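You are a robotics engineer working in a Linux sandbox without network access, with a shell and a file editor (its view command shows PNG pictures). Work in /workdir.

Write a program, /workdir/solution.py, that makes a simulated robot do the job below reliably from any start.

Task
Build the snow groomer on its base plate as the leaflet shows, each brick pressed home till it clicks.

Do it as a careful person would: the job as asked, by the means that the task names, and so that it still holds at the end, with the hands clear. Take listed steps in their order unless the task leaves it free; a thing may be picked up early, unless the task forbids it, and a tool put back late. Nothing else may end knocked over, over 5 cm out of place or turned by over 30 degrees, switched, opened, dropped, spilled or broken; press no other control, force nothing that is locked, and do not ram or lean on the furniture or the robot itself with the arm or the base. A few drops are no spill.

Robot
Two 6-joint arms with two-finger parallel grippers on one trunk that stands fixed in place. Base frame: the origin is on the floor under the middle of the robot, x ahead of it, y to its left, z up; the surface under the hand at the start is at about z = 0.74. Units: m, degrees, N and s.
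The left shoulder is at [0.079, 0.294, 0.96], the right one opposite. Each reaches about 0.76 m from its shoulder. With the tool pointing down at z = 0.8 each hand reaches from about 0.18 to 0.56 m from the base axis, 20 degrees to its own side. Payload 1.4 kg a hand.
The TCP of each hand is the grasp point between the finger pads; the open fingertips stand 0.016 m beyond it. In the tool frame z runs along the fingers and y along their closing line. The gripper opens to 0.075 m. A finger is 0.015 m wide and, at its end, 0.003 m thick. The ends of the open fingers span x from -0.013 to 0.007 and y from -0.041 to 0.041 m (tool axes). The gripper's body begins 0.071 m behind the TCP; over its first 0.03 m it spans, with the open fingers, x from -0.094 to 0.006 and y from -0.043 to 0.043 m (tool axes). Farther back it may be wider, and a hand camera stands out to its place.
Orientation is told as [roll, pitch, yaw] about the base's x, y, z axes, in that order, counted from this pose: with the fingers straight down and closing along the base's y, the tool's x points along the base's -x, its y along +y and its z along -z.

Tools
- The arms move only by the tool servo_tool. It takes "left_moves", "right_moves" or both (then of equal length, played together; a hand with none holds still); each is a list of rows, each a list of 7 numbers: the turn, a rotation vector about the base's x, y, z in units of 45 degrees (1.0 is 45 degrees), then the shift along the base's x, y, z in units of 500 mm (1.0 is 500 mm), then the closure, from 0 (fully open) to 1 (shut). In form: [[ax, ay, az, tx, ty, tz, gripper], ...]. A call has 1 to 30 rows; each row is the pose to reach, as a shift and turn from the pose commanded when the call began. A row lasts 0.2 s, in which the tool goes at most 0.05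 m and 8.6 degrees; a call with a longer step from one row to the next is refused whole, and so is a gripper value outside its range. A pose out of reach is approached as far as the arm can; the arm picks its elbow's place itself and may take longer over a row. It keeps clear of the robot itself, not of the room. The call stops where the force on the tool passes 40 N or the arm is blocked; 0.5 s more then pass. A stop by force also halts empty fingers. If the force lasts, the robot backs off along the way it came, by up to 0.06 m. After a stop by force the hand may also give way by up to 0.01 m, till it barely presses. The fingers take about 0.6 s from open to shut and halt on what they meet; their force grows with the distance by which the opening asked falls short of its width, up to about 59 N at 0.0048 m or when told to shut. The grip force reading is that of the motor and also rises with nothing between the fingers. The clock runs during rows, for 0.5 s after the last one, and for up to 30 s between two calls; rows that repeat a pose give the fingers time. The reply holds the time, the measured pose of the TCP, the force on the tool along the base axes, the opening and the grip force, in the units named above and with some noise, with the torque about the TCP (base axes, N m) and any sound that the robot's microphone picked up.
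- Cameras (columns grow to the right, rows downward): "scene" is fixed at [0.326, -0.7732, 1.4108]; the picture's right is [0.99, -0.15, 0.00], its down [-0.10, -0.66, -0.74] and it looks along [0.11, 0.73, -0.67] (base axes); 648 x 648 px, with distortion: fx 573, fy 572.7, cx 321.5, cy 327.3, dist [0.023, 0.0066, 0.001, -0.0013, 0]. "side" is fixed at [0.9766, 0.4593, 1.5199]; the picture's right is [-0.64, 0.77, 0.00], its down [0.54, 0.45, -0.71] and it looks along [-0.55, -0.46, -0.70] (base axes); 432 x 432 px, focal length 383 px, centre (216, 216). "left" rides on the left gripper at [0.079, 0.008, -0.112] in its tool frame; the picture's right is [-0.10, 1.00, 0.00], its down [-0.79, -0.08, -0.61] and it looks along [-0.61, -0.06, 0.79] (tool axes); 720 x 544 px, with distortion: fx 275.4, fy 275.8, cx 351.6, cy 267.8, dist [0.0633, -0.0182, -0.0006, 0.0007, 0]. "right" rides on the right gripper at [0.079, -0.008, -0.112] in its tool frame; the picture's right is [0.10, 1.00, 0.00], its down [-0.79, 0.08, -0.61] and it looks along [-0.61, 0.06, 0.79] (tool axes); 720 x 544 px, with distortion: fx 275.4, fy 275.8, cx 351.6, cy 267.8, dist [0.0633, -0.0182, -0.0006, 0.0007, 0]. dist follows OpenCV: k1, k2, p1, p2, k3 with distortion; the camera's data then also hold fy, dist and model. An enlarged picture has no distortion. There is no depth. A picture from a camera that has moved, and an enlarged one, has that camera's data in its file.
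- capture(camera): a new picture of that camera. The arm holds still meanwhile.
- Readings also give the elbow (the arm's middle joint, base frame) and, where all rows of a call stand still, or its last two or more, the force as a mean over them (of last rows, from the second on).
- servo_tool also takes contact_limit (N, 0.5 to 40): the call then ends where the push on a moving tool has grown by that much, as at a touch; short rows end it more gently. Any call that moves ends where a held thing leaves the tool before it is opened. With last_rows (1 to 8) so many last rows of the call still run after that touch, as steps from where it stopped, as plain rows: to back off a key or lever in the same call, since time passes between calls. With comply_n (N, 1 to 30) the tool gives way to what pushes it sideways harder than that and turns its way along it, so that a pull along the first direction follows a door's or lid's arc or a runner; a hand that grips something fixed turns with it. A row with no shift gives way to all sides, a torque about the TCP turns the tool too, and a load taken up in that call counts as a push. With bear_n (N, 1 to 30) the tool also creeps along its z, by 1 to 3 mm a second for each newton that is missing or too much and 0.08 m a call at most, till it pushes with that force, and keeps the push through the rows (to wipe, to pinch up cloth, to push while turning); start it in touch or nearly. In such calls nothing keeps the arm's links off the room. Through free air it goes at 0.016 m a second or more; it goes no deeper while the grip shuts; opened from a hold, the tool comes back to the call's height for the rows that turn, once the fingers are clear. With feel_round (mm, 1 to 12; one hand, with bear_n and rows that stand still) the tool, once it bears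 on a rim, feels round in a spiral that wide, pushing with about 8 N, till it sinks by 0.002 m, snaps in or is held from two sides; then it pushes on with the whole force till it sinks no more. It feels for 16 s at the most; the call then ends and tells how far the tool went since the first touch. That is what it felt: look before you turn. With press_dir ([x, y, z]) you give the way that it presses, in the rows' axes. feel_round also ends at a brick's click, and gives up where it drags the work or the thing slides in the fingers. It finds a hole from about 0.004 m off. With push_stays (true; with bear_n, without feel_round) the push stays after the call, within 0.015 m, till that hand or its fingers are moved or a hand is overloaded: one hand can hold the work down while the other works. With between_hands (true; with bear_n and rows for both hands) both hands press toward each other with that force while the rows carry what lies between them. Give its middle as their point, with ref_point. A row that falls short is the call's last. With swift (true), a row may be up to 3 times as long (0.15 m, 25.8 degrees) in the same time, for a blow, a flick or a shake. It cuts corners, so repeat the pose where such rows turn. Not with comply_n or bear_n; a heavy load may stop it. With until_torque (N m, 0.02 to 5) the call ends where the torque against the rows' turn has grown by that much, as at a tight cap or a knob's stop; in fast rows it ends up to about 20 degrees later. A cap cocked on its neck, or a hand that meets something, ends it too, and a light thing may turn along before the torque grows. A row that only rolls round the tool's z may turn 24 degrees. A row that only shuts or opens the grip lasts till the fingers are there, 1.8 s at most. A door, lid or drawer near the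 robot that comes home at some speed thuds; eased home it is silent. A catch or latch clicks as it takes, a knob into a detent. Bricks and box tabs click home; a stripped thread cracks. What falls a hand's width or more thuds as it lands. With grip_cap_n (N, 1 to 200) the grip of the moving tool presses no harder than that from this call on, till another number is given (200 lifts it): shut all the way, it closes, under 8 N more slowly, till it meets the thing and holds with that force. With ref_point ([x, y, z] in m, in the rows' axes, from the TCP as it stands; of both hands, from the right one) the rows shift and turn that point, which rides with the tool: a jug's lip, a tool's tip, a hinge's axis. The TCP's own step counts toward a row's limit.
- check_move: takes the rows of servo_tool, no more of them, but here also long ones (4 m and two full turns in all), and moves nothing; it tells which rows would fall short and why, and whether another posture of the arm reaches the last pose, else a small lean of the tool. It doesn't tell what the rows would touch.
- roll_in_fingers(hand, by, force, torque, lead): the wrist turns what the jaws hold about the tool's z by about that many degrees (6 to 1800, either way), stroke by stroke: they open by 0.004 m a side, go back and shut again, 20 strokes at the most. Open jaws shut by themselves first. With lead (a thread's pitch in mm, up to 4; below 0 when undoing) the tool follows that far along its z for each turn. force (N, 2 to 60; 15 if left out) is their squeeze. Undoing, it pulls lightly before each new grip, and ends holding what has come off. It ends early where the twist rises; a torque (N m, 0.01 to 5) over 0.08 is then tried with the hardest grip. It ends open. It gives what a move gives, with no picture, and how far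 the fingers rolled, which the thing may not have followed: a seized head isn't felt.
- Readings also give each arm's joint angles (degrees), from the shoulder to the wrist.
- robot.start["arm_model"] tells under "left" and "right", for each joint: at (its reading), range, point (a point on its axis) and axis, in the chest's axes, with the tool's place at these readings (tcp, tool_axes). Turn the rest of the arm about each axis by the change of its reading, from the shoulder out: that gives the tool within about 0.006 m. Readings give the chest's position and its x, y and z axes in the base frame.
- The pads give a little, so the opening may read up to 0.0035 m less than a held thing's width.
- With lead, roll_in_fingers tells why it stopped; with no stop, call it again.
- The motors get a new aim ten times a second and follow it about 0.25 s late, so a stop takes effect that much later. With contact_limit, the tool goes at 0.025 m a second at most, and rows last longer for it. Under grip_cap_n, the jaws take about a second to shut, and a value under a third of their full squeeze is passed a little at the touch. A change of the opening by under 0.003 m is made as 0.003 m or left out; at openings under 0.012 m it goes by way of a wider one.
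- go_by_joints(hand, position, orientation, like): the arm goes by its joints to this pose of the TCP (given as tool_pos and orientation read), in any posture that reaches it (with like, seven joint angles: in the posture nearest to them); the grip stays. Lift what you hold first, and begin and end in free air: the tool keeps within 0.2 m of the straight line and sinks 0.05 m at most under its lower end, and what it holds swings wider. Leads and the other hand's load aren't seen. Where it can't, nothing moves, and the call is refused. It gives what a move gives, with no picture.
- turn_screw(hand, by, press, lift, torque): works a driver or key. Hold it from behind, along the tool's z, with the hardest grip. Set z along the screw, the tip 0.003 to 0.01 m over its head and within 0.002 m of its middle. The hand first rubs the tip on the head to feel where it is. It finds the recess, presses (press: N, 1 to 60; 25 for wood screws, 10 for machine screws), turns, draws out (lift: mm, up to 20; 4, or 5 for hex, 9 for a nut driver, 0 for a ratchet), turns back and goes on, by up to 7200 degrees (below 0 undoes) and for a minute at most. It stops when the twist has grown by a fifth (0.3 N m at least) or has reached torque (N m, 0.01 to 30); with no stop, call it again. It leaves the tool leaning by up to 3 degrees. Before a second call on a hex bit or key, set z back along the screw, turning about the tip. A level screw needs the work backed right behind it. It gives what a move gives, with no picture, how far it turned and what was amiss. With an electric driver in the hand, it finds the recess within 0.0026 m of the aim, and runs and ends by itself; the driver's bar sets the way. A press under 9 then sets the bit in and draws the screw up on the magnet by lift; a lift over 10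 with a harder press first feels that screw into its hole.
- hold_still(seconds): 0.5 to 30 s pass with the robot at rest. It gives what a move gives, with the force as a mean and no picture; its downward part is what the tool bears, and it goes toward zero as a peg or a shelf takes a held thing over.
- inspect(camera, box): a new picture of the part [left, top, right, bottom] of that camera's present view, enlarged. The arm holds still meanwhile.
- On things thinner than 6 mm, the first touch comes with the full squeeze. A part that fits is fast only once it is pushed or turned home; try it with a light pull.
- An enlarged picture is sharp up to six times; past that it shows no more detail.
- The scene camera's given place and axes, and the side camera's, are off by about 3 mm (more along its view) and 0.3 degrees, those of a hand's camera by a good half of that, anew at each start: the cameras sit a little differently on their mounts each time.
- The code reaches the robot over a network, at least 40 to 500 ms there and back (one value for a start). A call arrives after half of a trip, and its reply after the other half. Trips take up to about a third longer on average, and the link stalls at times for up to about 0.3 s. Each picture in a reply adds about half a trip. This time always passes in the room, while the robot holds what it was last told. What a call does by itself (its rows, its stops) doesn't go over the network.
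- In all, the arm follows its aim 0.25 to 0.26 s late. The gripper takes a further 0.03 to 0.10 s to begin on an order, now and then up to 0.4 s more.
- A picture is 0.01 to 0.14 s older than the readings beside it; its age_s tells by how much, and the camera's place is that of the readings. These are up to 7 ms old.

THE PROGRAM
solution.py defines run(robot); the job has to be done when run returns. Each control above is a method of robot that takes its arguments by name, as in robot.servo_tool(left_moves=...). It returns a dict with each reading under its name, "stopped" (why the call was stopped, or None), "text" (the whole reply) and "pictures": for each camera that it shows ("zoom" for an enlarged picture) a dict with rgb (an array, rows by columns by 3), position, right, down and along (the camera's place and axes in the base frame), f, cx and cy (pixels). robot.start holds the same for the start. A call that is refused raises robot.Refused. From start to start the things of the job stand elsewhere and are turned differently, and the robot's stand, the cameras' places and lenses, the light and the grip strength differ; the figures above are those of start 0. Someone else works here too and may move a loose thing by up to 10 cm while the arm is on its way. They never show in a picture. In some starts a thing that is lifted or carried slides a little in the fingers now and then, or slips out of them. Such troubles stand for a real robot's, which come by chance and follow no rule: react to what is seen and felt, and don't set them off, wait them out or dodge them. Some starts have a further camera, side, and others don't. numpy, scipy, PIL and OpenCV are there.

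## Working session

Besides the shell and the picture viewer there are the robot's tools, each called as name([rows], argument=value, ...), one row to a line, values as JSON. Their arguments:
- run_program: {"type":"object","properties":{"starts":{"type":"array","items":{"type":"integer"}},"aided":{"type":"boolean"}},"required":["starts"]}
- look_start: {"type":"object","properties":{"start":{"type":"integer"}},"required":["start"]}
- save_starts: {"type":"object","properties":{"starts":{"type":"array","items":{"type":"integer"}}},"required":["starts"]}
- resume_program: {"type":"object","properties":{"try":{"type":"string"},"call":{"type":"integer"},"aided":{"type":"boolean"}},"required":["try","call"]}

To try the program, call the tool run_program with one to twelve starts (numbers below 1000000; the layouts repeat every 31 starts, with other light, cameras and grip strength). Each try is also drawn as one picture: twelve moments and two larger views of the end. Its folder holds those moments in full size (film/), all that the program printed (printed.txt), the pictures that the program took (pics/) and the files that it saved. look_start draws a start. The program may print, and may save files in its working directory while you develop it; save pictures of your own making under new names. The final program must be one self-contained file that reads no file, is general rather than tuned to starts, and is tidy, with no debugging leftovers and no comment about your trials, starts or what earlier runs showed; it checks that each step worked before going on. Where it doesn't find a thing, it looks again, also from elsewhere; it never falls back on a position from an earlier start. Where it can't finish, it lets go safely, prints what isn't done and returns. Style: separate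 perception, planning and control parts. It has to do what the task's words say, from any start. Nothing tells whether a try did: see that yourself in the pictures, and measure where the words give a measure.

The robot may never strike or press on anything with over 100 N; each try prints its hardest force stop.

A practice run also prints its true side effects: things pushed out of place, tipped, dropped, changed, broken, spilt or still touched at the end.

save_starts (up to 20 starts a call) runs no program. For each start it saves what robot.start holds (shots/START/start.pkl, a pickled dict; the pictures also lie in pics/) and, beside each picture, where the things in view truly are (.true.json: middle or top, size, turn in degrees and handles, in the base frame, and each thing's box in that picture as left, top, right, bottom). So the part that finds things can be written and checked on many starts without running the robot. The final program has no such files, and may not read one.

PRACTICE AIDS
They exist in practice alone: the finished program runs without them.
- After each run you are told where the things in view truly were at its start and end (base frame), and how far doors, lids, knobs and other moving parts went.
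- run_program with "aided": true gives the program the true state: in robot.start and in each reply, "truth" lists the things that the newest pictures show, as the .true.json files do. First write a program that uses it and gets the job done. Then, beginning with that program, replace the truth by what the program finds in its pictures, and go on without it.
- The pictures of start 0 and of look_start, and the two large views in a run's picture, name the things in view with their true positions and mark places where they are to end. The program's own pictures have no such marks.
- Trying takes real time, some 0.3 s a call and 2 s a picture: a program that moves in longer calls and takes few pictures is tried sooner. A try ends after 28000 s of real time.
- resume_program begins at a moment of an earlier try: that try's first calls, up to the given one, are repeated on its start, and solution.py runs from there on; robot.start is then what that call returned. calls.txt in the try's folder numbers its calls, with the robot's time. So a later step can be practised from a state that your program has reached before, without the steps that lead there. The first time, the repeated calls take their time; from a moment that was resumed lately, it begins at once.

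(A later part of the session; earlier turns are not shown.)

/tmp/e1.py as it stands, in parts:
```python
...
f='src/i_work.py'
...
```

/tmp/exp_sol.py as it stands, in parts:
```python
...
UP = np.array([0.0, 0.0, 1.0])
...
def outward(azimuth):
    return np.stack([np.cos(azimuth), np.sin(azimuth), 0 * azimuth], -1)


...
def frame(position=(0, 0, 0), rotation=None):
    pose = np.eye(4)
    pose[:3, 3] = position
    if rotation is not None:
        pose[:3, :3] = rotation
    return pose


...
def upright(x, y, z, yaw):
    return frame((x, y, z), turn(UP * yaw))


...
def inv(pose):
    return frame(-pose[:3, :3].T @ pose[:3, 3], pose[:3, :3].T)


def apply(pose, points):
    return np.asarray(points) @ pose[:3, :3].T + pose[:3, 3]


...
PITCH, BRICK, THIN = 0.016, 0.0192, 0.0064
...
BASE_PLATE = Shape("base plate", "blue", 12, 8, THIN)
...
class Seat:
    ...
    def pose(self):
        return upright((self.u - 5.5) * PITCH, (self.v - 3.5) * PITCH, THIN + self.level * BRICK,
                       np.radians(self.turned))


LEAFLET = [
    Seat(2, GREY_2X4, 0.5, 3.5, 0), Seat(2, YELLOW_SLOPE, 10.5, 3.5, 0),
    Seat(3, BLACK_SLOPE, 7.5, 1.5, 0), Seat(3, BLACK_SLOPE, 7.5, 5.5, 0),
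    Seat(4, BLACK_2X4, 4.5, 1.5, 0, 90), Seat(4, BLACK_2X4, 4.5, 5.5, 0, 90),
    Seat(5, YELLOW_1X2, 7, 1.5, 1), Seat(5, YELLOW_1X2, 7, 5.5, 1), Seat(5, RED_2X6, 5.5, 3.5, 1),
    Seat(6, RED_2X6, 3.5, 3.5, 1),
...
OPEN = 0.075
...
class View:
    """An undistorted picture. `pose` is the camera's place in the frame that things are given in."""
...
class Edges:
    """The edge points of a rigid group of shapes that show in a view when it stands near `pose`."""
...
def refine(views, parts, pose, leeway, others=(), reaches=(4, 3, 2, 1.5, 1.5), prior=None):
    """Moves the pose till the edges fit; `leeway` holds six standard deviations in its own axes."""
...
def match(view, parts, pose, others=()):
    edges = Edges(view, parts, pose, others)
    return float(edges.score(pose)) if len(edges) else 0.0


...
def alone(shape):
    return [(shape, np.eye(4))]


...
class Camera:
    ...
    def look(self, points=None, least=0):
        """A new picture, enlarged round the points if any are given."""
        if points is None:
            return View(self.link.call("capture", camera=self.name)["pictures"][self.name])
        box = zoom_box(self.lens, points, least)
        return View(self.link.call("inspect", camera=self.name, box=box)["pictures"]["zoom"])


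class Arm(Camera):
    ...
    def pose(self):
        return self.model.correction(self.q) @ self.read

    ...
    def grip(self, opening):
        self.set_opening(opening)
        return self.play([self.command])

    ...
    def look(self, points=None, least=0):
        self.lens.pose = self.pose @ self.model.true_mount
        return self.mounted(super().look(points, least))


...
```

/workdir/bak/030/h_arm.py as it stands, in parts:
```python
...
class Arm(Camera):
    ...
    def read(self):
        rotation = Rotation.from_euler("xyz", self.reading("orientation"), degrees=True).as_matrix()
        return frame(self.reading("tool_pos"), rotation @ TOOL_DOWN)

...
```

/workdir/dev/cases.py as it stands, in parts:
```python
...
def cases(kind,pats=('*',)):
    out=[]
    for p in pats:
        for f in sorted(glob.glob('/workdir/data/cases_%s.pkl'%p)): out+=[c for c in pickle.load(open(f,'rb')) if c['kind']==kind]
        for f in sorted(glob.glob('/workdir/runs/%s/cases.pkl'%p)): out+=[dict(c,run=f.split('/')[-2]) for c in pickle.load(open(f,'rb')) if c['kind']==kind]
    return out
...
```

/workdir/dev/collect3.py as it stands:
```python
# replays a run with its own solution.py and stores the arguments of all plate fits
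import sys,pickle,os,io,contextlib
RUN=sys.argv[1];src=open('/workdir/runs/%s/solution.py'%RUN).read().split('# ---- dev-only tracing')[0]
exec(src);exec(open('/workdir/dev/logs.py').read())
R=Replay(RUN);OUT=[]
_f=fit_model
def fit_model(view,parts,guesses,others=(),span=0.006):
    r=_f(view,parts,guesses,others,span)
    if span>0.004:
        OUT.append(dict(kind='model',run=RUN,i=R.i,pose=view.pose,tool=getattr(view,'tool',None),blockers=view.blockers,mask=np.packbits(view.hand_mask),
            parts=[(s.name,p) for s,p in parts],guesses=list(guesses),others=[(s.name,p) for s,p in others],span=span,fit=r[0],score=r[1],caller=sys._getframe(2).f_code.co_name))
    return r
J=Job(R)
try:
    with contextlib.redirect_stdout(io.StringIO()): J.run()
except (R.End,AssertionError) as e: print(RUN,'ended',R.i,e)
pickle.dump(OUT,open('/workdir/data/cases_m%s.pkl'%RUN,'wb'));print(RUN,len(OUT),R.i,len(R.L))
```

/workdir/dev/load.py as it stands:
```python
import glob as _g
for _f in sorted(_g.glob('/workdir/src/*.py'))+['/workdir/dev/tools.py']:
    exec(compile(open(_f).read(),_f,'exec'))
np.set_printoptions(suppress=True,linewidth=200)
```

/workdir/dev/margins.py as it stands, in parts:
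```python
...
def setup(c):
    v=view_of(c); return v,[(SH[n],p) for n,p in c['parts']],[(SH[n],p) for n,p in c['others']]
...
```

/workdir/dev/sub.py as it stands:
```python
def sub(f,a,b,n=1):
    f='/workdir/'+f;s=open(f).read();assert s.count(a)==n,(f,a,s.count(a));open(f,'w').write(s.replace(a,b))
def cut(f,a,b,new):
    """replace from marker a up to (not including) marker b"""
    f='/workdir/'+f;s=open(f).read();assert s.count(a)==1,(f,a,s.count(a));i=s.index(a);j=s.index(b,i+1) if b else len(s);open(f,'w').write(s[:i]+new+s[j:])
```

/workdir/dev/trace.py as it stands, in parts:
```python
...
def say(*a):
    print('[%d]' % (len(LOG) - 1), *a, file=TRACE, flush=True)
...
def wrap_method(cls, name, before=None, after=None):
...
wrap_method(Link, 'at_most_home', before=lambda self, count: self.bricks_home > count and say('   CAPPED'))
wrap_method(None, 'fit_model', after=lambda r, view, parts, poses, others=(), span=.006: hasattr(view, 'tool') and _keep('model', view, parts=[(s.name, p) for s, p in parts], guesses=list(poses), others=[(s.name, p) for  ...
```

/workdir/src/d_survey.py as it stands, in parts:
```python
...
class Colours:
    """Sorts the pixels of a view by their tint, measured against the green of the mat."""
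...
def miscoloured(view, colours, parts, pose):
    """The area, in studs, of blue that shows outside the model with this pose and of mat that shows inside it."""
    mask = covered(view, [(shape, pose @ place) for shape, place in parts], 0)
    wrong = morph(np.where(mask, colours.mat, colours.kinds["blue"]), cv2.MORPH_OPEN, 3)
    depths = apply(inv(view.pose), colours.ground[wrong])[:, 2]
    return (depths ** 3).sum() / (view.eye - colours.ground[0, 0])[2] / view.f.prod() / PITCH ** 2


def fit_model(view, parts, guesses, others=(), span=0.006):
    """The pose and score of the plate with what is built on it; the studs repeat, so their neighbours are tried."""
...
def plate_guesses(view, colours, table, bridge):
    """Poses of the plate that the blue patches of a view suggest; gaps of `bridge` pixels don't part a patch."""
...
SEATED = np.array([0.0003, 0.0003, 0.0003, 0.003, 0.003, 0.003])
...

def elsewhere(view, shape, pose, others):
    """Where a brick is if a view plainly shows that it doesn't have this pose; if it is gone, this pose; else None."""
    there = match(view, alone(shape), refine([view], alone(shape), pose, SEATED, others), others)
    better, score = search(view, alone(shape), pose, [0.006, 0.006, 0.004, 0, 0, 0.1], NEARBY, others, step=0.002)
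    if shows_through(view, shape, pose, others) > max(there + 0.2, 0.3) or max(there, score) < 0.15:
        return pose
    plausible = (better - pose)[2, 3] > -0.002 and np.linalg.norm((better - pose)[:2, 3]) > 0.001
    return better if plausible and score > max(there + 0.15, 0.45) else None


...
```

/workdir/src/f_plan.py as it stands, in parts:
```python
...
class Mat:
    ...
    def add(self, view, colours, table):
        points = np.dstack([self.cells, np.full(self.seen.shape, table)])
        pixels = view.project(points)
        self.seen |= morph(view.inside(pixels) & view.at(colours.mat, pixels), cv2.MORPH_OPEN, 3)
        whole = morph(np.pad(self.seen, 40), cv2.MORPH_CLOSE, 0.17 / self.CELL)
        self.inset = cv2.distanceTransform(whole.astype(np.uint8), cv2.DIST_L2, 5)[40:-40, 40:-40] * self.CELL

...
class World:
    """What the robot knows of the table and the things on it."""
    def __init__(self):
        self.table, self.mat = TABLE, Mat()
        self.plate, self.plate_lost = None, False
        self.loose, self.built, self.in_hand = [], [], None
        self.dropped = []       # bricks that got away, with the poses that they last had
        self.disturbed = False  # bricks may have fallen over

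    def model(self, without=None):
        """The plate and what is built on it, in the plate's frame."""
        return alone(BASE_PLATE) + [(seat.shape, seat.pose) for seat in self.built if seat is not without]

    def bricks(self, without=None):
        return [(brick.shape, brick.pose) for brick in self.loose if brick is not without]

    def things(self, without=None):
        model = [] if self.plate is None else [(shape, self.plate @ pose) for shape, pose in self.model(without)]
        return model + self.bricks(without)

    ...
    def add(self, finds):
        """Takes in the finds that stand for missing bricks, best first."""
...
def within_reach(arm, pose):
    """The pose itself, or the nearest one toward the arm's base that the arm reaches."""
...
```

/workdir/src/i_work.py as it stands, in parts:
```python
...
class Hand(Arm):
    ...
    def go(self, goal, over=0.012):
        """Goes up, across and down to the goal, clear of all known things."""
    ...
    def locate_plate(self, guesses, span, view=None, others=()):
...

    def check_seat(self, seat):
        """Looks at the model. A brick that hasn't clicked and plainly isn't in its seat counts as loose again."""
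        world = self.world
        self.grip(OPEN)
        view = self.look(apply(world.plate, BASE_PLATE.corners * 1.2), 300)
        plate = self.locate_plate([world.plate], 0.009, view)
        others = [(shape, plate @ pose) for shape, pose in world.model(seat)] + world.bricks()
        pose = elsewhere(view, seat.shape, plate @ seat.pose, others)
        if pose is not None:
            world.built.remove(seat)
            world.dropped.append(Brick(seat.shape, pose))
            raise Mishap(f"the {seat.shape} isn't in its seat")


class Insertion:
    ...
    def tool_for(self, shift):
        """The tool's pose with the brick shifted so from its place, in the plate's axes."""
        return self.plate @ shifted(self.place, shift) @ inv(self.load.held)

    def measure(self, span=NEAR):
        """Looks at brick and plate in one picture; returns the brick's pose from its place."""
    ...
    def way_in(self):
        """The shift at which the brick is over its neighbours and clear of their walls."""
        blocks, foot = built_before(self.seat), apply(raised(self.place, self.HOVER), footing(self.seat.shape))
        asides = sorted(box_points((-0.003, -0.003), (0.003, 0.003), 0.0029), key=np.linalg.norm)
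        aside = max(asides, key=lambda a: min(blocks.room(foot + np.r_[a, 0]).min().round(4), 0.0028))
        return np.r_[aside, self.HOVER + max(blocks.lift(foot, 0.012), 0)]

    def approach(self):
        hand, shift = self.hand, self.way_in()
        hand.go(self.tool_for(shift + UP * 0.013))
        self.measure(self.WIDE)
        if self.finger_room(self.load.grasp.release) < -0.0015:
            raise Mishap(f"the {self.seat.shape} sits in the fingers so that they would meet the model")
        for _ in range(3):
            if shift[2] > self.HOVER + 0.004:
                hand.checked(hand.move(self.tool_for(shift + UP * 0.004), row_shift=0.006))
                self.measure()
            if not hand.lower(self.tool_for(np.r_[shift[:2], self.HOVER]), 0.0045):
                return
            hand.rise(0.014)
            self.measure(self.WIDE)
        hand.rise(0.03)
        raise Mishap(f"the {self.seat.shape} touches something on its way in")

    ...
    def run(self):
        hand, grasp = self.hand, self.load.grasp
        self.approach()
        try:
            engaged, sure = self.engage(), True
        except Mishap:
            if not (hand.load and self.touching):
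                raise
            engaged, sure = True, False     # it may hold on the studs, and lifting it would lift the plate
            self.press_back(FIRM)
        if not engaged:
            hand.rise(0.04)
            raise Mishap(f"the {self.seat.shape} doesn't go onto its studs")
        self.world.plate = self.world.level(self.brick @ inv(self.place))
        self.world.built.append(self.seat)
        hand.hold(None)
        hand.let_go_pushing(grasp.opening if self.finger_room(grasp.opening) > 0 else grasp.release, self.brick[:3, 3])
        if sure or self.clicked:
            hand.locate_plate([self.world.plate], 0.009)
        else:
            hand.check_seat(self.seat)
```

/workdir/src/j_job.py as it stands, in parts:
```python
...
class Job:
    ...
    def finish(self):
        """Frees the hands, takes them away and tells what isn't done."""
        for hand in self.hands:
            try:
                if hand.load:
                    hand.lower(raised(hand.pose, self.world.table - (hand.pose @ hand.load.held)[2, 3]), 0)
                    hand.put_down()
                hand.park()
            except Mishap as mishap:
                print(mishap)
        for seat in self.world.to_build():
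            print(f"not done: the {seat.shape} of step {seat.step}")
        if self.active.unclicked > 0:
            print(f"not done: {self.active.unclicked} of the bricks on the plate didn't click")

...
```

```bash
cd /workdir; cat > /tmp/a2.py <<'EOF'
import sys
sys.argv=sys.argv[:1]+sys.argv[1:]
pats=sys.argv[1:]
__name__='x'
exec(open('/workdir/dev/margins.py').read())
def scores(view, shape, pose, others):
    poses=[pose@frame((u*PITCH,v*PITCH,0)) for u,v in ((0,0),(1,0),(-1,0),(0,1),(0,-1))]
    return np.array([match(view,alone(shape),refine([view],alone(shape),p,SEATED,others),others) for p in poses])
for c in cases('model',pats):
    if c['caller']!='run': continue
    v,parts,others=setup(c)
    shape,place=parts[-1]; rest=[(s,c['fit']@p) for s,p in parts[:-1]]+others
    s=scores(v,shape,c['fit']@place,rest)
    print('%-20s %s %d there %.2f best beside %.2f diff %.2f'%(shape,c['run'],c['i'],s[0],s[1:].max(),s[0]-s[1:].max()),s.round(2))
EOF
export OMP_NUM_THREADS=1; (python3 /tmp/a2.py 'm044*' > /tmp/a2a.log &  python3 /tmp/a2.py 'm045*' > /tmp/a2b.log; wait); cat /tmp/a2a.log /tmp/a2b.log | awk '{for(i=1;i<=NF;i++) if($i=="diff") print $(i+1), $0}' | sort -n | cut -d' ' -f2- | awk 'NR<=14 || NR%30==0'
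```

```text
black 2x4 brick      045_start199 337 there 0.64 best beside 0.64 diff -0.01 [0.64 0.16 0.25 0.41 0.64]
black 2x4 brick      044_start192 288 there 0.65 best beside 0.64 diff 0.01 [0.65 0.18 0.12 0.42 0.64]
black 2x4 brick      045_start192 264 there 0.68 best beside 0.65 diff 0.03 [0.68 0.15 0.13 0.42 0.65]
black 2x4 brick      044_start191 314 there 0.73 best beside 0.70 diff 0.04 [0.73 0.19 0.14 0.48 0.7 ]
black 2x4 brick      044_start192 359 there 0.69 best beside 0.65 diff 0.04 [0.69 0.27 0.14 0.41 0.65]
black 2x4 brick      045_start196 356 there 0.73 best beside 0.69 diff 0.04 [0.73 0.17 0.24 0.46 0.69]
black 2x4 brick      045_start198 243 there 0.72 best beside 0.67 diff 0.04 [0.72 0.18 0.15 0.47 0.67]
black 2x4 brick      045_start201 260 there 0.75 best beside 0.71 diff 0.04 [0.75 0.23 0.17 0.48 0.71]
black 2x4 brick      045_start192 323 there 0.71 best beside 0.66 diff 0.05 [0.71 0.26 0.14 0.43 0.66]
black 2x4 brick      045_start194 353 there 0.73 best beside 0.68 diff 0.05 [0.73 0.2  0.23 0.45 0.68]
black 2x4 brick      045_start197 238 there 0.72 best beside 0.66 diff 0.05 [0.72 0.15 0.23 0.47 0.66]
black 2x4 brick      045_start201 323 there 0.78 best beside 0.73 diff 0.05 [0.78 0.27 0.18 0.51 0.73]
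black 2x4 brick      044_start194 323 there 0.72 best beside 0.66 diff 0.06 [0.72 0.23 0.22 0.44 0.66]
black 2x4 brick      044_start194 356 there 0.73 best beside 0.68 diff 0.06 [0.73 0.25 0.21 0.46 0.68]
black 2x4 brick      045_start200 311 there 0.69 best beside 0.57 diff 0.12 [0.69 0.16 0.2  0.42 0.57]
red 2x6 brick        044_start195 570 there 0.77 best beside 0.54 diff 0.23 [0.77 0.45 0.2  0.54 0.54]
red 2x6 brick        044_start188 490 there 0.79 best beside 0.54 diff 0.25 [0.79 0.48 0.23 0.54 0.54]
red 2x4 plate        044_start195 638 there 0.73 best beside 0.45 diff 0.28 [0.73 0.21 0.2  0.44 0.45]
black 2x2 slope      044_start194 278 there 0.68 best beside 0.34 diff 0.34 [0.68 0.11 0.29 0.34 0.17]
black 2x2 slope      044_start195 252 there 0.71 best beside 0.26 diff 0.45 [0.71 0.11 0.09 0.26 0.24]
yellow 1x2 brick     045_start192 367 there 0.76 best beside 0.27 diff 0.49 [0.76 0.1  0.27 0.21 0.17]
grey round brick     045_start198 609 there 0.80 best beside 0.15 diff 0.65 [ 0.8   0.15 -0.14  0.09 -0.13]
```

```bash
cd /workdir; cat > /tmp/e.py <<'EOF'
exec(open('/workdir/dev/sub.py').read())
sub('src/d_survey.py','''def elsewhere(view, shape, pose, others):
    """Where a brick is if a view plainly shows that it doesn't have this pose; if it is gone, this pose; else None."""
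    there = match(view, alone(shape), refine([view], alone(shape), pose, SEATED, others), others)
''','''def seated_score(view, shape, pose, others):
    return match(view, alone(shape), refine([view], alone(shape), pose, SEATED, others), others)


def off_by_a_stud(view, shape, pose, others):
    """Whether a brick fits plainly better one stud beside this pose."""
    beside = [pose @ frame(PITCH * way) for way in outward(np.arange(4) * np.pi / 2)]
    return max(seated_score(view, shape, other, others) for other in beside) > seated_score(view, shape, pose, others) + 0.2


def elsewhere(view, shape, pose, others):
    """Where a brick is if a view plainly shows that it doesn't have this pose; if it is gone, this pose; else None."""
    there = seated_score(view, shape, pose, others)
''')
sub('src/f_plan.py','''        self.disturbed = False  # bricks may have fallen over
''','''        self.misplaced = []     # seats whose bricks seem to be fast on the wrong studs
        self.disturbed = False  # bricks may have fallen over
''')
sub('src/i_work.py','''    def check_seat(self, seat):
        """Looks at the model. A brick that hasn't clicked and plainly isn't in its seat counts as loose again."""
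        world = self.world
        self.grip(OPEN)
        view = self.look(apply(world.plate, BASE_PLATE.corners * 1.2), 300)
        plate = self.locate_plate([world.plate], 0.009, view)
        others = [(shape, plate @ pose) for shape, pose in world.model(seat)] + world.bricks()
        pose = elsewhere(view, seat.shape, plate @ seat.pose, others)
        if pose is not None:
''','''    def view_seat(self, seat):
        """Looks at the model; returns the view, the seat's shape and its pose there, and the other things."""
        world = self.world
        view = self.look(apply(world.plate, BASE_PLATE.corners * 1.2), 300)
        plate = self.locate_plate([world.plate], 0.009, view)
        others = [(shape, plate @ pose) for shape, pose in world.model(seat)] + world.bricks()
        return view, seat.shape, plate @ seat.pose, others

    def check_seat(self, seat):
        """A brick that hasn't clicked and plainly isn't in its seat counts as loose again."""
        world = self.world
        self.grip(OPEN)
        pose = elsewhere(*self.view_seat(seat))
        if pose is not None:
''')
sub('src/i_work.py','''        if sure or self.clicked:
            hand.locate_plate([self.world.plate], 0.009)
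        else:
            hand.check_seat(self.seat)
''','''        if not (sure or self.clicked):
            hand.check_seat(self.seat)
        elif off_by_a_stud(*hand.view_seat(self.seat)):
            self.world.misplaced.append(self.seat)
''')
sub('src/i_work.py','''        hand, shift = self.hand, self.way_in()
        hand.go(self.tool_for(shift + UP * 0.013))
        self.measure(self.WIDE)
''','''        hand, shift = self.hand, self.way_in()
        bare = len(self.world.built) < 2    # only the plate's ends tell its rows apart then, and a low brick hides them
        for height in (0.055, 0.013) if bare else (0.013,):
            hand.go(within_reach(hand.model, self.tool_for(shift + UP * height)))
            self.measure(self.WIDE)
''')
sub('src/j_job.py','''        if self.active.unclicked > 0:
            print(f"not done: {self''','''        for seat in self.world.misplaced:
            print(f"not done: the {seat.shape} of step {seat.step} seems to sit on the wrong studs")
        if self.active.unclicked > 0:
            print(f"not done: {self''')
EOF
python3 /tmp/e.py; cat > /tmp/a3.py <<'EOF'
exec(open('/workdir/dev/load.py').read()); import json
for n in ('151','199'):
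    p=json.load(open(f'/workdir/runs/052_start208/pics/{n}_zoom.json')); p['rgb']=cv2.imread(f'/workdir/runs/052_start208/pics/{n}_zoom.png')[:,:,::-1].copy()
    v=View(p); w=World(); w.built=LEAFLET[:2+(n=='199')]
    col=Colours(v,0.742)
    best=None
    for g in plate_guesses(v,col,0.742,25):
        print('guess',g[:3,3])
    ends=[upright(0.453+dx,-0.115+dy,0.742,np.radians(-88)) for dx in (-.008,.008) for dy in (-.008,.008)]
    pose,score=fit_model(v,w.model(),ends,(),0.009)
    print(n,pose[:3,3],score)
    for seat in w.built:
        others=[(s,pose@q) for s,q in w.model(seat)]
        print('  ',seat.shape,seated_score(v,seat.shape,pose@seat.pose,others),off_by_a_stud(v,seat.shape,pose@seat.pose,others))
EOF
python3 /tmp/a3.py; grep -n "def margin" -B2 -A8 src/*.py | cut -c1-150; grep -n "def reach_margin" -A8 src/*.py | cut -c1-150
```

```text
guess [ 0.47146185 -0.20174251  0.6682279 ]
151 [ 0.45549535 -0.11745979  0.74682564] 0.6872279907321197
   grey 2x4 brick 0.0 False
   yellow 2x4 slope 0.7210742786531121 False
guess [ 0.44783362 -0.1084673   0.74274967]
199 [ 0.44811963 -0.10850685  0.74587673] 0.5439085819617793
   grey 2x4 brick 0.3495299553505946 False
   yellow 2x4 slope 0.1527809038706302 True
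   black 2x2 slope 0.7348950399555874 False
src/e_calib.py-63-        return self.solve(pose)[0]
src/e_calib.py-64-
src/e_calib.py:65:    def margin(self, pose):
src/e_calib.py-66-        """How far, in degrees, the pose is from a joint's end or a stretched elbow."""
src/e_calib.py-67-        read, true, bend = self.solve(pose)
src/e_calib.py-68-        room = np.minimum(np.minimum(read, true) - self.kinematics.low, self.kinematics.high - np.maximum(read, true))
src/e_calib.py-69-        return np.nan_to_num(np.degrees(np.minimum(room.min(-1), bend - self.STRAIGHT)), nan=-90.0)
src/e_calib.py-70-
src/e_calib.py-71-
src/e_calib.py-72-def finger_corner(views, guess):
src/e_calib.py-73-    """The pixel of a finger's corner, or None. The finger is the wedge that stays dark while the ground changes."""
src/g_grasps.py:186:def reach_margin(arm, poses):
src/g_grasps.py-187-    """How far these poses, and those a little over them, are from the ends of the arm's reach."""
src/g_grasps.py-188-    return np.minimum(arm.margin(poses), arm.margin(raised(poses, 0.04)))
src/g_grasps.py-189-
src/g_grasps.py-190-
src/g_grasps.py-191-def reach_cost(arm, poses):
src/g_grasps.py-192-    margin = reach_margin(arm, poses)
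src/g_grasps.py-193-    return np.where(margin > 3.5, (np.maximum(18 - margin, 0) / 8) ** 2, np.inf)
src/g_grasps.py-194-
```

```bash
cd /workdir; cat > /tmp/a2.py <<'EOF'
import sys,time
pats=sys.argv[1:]
__name__='x'
exec(open('/workdir/dev/margins.py').read())
for c in cases('model',pats):
    if c['caller']!='run': continue
    v,parts,others=setup(c); t=time.process_time()
    for k in range(1,len(parts)):
        shape,place=parts[k]; rest=[(s,c['fit']@p) for j,(s,p) in enumerate(parts) if j!=k]+others; pose=c['fit']@place
        there=seated_score(v,shape,pose,rest)
        if there>0.5: print('ok 0 0'); continue
        best=max(seated_score(v,shape,pose@frame(PITCH*way),rest) for way in outward(np.arange(4)*np.pi/2))
        print('%.2f %.2f %.2f'%(best-there,there,best),shape,k,len(parts)-1,c['run'],c['i'],len(Edges(v,alone(shape),pose,rest)))
    print('cpu',time.process_time()-t)
EOF
export OMP_NUM_THREADS=1; (python3 /tmp/a2.py 'm044*' > /tmp/a2a.log &  python3 /tmp/a2.py 'm045*' > /tmp/a2b.log; wait); cat /tmp/a2a.log /tmp/a2b.log | grep -v '^ok\|^cpu' | sort -rn | head -30; cat /tmp/a2a.log /tmp/a2b.log | grep -c ^ok;  cat /tmp/a2a.log /tmp/a2b.log | grep -v '^ok\|^cpu' | wc -l; grep cpu /tmp/a2a.log | sort -k2 -n | tail -1
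```

```text
0.79 0.01 0.80 white 2x4 brick 11 15 045_start197 645 26
0.79 -0.00 0.79 white 2x4 brick 11 15 044_start191 724 25
0.79 -0.00 0.78 white 2x4 brick 11 15 045_start198 637 25
0.73 -0.01 0.72 white 2x4 brick 11 14 045_start200 659 20
0.72 0.00 0.72 black 2x4 brick 6 11 045_start194 621 0
0.71 0.02 0.73 white 2x4 brick 11 13 044_start189 511 21
0.68 0.01 0.69 white 2x4 brick 11 13 044_start188 620 23
0.67 0.00 0.67 black 2x4 brick 5 11 045_start192 534 0
0.66 0.00 0.66 black 2x4 brick 5 11 044_start190 519 0
0.66 0.00 0.66 black 2x4 brick 5 10 045_start200 532 0
0.64 0.00 0.64 black 2x4 brick 6 11 044_start191 558 0
0.64 0.00 0.64 black 2x4 brick 5 10 044_start190 471 0
0.63 0.00 0.63 black 2x4 brick 6 11 045_start196 744 0
0.62 0.00 0.62 black 2x4 brick 6 11 045_start198 474 0
0.62 0.00 0.62 black 2x4 brick 5 11 044_start192 578 0
0.62 0.00 0.62 black 2x4 brick 5 10 044_start193 622 0
0.60 0.00 0.60 black 2x4 brick 6 10 044_start189 426 0
0.60 0.00 0.60 black 2x4 brick 5 12 044_start190 541 0
0.60 0.00 0.60 black 2x4 brick 5 10 044_start192 535 0
0.59 0.00 0.59 black 2x4 brick 5 10 045_start192 495 0
0.57 0.00 0.57 black 2x4 brick 6 10 045_start198 437 0
0.57 0.00 0.57 black 2x4 brick 6 10 045_start196 691 0
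0.57 0.00 0.57 black 2x4 brick 6 10 044_start191 515 0
0.57 0.00 0.57 black 2x4 brick 5 12 044_start193 703 0
0.56 0.00 0.56 black 2x4 brick 6 12 045_start196 798 0
0.56 0.00 0.56 black 2x4 brick 6 10 044_start194 586 0
0.56 0.00 0.56 black 2x4 brick 6 10 044_start188 540 0
0.54 0.05 0.59 black 2x2 slope 3 7 044_start188 389 17
0.50 0.00 0.50 black 2x4 brick 6 15 045_start196 958 0
0.50 0.00 0.50 black 2x4 brick 6 12 045_start194 657 0
1344
576
cpu 0.5750778089999997
```

```bash
cd /workdir; cat /tmp/a2a.log /tmp/a2b.log | grep -v '^ok\|^cpu' | awk '$1>0.1 {print $NF, $0}' | sort -rn | head -14; echo newest two; cat /tmp/a2a.log /tmp/a2b.log | grep -v '^ok\|^cpu' | awk '$1>0.05 && $(NF-3)-$(NF-4)<=1 {print $NF, $0}' | sort -rn | head
```

```text
119 0.14 0.42 0.57 white 2x4 brick 11 15 044_start190 664 119
98 0.27 0.45 0.72 white 2x4 brick 11 14 045_start197 621 98
82 0.14 0.44 0.58 white 2x4 brick 11 14 045_start196 922 82
82 0.14 0.42 0.56 black 2x2 slope 3 7 044_start189 302 82
80 0.32 0.44 0.76 white 2x4 brick 11 14 045_start199 673 80
80 0.31 0.45 0.76 white 2x4 brick 11 13 045_start201 659 80
80 0.26 0.45 0.71 white 2x4 brick 11 13 044_start192 670 80
80 0.26 0.42 0.68 white 2x4 brick 11 13 045_start192 619 80
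80 0.25 0.43 0.68 white 2x4 brick 11 14 045_start198 609 80
80 0.23 0.44 0.66 white 2x4 brick 11 13 044_start190 571 80
80 0.21 0.45 0.65 white 2x4 brick 11 13 045_start196 856 80
80 0.20 0.43 0.63 white 2x4 brick 11 13 045_start200 609 80
80 0.19 0.44 0.63 white 2x4 brick 11 14 045_start201 717 80
80 0.16 0.44 0.60 white 2x4 brick 11 13 045_start198 556 80
newest two
```

```bash
cd /workdir; cat > /tmp/e.py <<'EOF'
exec(open('/workdir/dev/sub.py').read())
sub('src/i_work.py','''    def view_seat(self, seat):
        """Looks at the model; returns the view, the seat's shape and its pose there, and the other things."""
        world = self.world
        view = self.look(apply(world.plate, BASE_PLATE.corners * 1.2), 300)
        plate = self.locate_plate([world.plate], 0.009, view)
        others = [(shape, plate @ pose) for shape, pose in world.model(seat)] + world.bricks()
        return view, seat.shape, plate @ seat.pose, others

    def check_seat(self, seat):
        """A brick that hasn't clicked and plainly isn't in its seat counts as loose again."""
        world = self.world
        self.grip(OPEN)
        pose = elsewhere(*self.view_seat(seat))
''','''    def view_model(self):
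        """A view of the whole model, and the plate's pose in it."""
        view = self.look(apply(self.world.plate, BASE_PLATE.corners * 1.2), 300)
        return view, self.locate_plate([self.world.plate], 0.009, view)

    def check_studs(self):
        """Notes a new brick that is fast beside its seat. One view may leave that open, so each is checked in two."""
        world, (view, plate) = self.world, self.view_model()
        for seat in world.built[-2:]:
            if off_by_a_stud(view, seat.shape, plate @ seat.pose, world.things(seat, plate)):
                world.misplaced.add(seat)

    def check_seat(self, seat):
        """A brick that hasn't clicked and plainly isn't in its seat counts as loose again."""
        self.grip(OPEN)
        world, (view, plate) = self.world, self.view_model()
        pose = elsewhere(view, seat.shape, plate @ seat.pose, world.things(seat, plate))
''')
sub('src/i_work.py','''        if not (sure or self.clicked):
            hand.check_seat(self.seat)
        elif off_by_a_stud(*hand.view_seat(self.seat)):
            self.world.misplaced.append(self.seat)
''','''        if sure or self.clicked:
            hand.check_studs()
        else:
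            hand.check_seat(self.seat)
''')
sub('src/f_plan.py','''        self.misplaced = []     # seats''','''        self.misplaced = set()  # seats''')
sub('src/f_plan.py','''    def things(self, without=None):
        model = [] if self.plate is None else [(shape, self.plate @ pose) for shape, pose in self.model(without)]
''','''    def things(self, without=None, plate=None):
        """All known things but one, as (shape, pose); `plate` is the plate's pose as some view shows it."""
        plate = self.plate if plate is None else plate
        model = [] if plate is None else [(shape, plate @ pose) for shape, pose in self.model(without)]
''')
sub('src/d_survey.py','''    beside = [pose @ frame(PITCH * way) for way in outward(np.arange(4) * np.pi / 2)]
    return max(seated_score(view, shape, other, others) for other in beside) > seated_score(view, shape, pose, others) + 0.2
''','''    beside = [seated_score(view, shape, pose @ frame(PITCH * way), others) for way in outward(np.arange(4) * np.pi / 2)]
    return max(beside) > max(seated_score(view, shape, pose, others) + 0.2, 0.5)
''')
sub('src/d_survey.py','''    depths = apply(inv(view.pose), colours.ground[wrong])[:, 2]
    return (depths ** 3).sum() / (view.eye - colours.ground[0, 0])[2] / view.f.prod() / PITCH ** 2
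''','''    ground = colours.ground[wrong]
    areas = apply(inv(view.pose), ground)[:, 2] ** 3 / (view.eye - ground)[:, 2] / view.f.prod()    # of the pixels
    return areas.sum() / PITCH ** 2
''')
EOF
python3 /tmp/e.py; python3 /tmp/a3.py | tail -4; OMP_NUM_THREADS=1 python3 /tmp/a1.py 2>/dev/null | head -8; sed -i "s/getframe(2)/getframe(2)/" dev/collect3.py; cat >> dev/trace.py <<'EOF'
wrap_method(None, 'off_by_a_stud', after=lambda r, view, shape, pose, others: r and say('   OFF BY A STUD', shape))
EOF
sed -i "s/hasattr(view, 'tool') and _keep('model', view,/hasattr(view, 'tool') and span > .004 and _keep('model', view, mask=np.packbits(view.hand_mask), caller='any',/" dev/trace.py; dev/build.sh; python3 dev/unused.py; dev/build.sh dev/trace.py
```

```text
199 [ 0.44811963 -0.10850685  0.74587673] 0.5439085819617793
   grey 2x4 brick 0.3495299553505946 False
   yellow 2x4 slope 0.1527809038706302 True
   black 2x2 slope 0.7348950399555874 False
112 0.009 mat [-0.15458632 -0.25852346] 4.65243
  u -4 n 835 108 evid 332 body 0.42 studs 0.72 mis 29.56
  u -3 n 1099 124 evid 455 body 0.54 studs 0.71 mis 20.98
  u -2 n 1352 129 evid 531 body 0.55 studs 0.68 mis 11.98
  u -1 n 1444 108 evid 619 body 0.89 studs 0.67 mis 9.11
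  u 0 n 1520 120 evid 574 body 0.71 studs 0.64 mis 10.99
  u 1 n 1575 123 evid 547 body 0.64 studs 0.62 mis 11.35
  u 2 n 1626 132 evid 524 body 0.56 studs 0.61 mis 11.34
undefined set()
lines 3008 over 120: 35 over 130: 3 max 135
```

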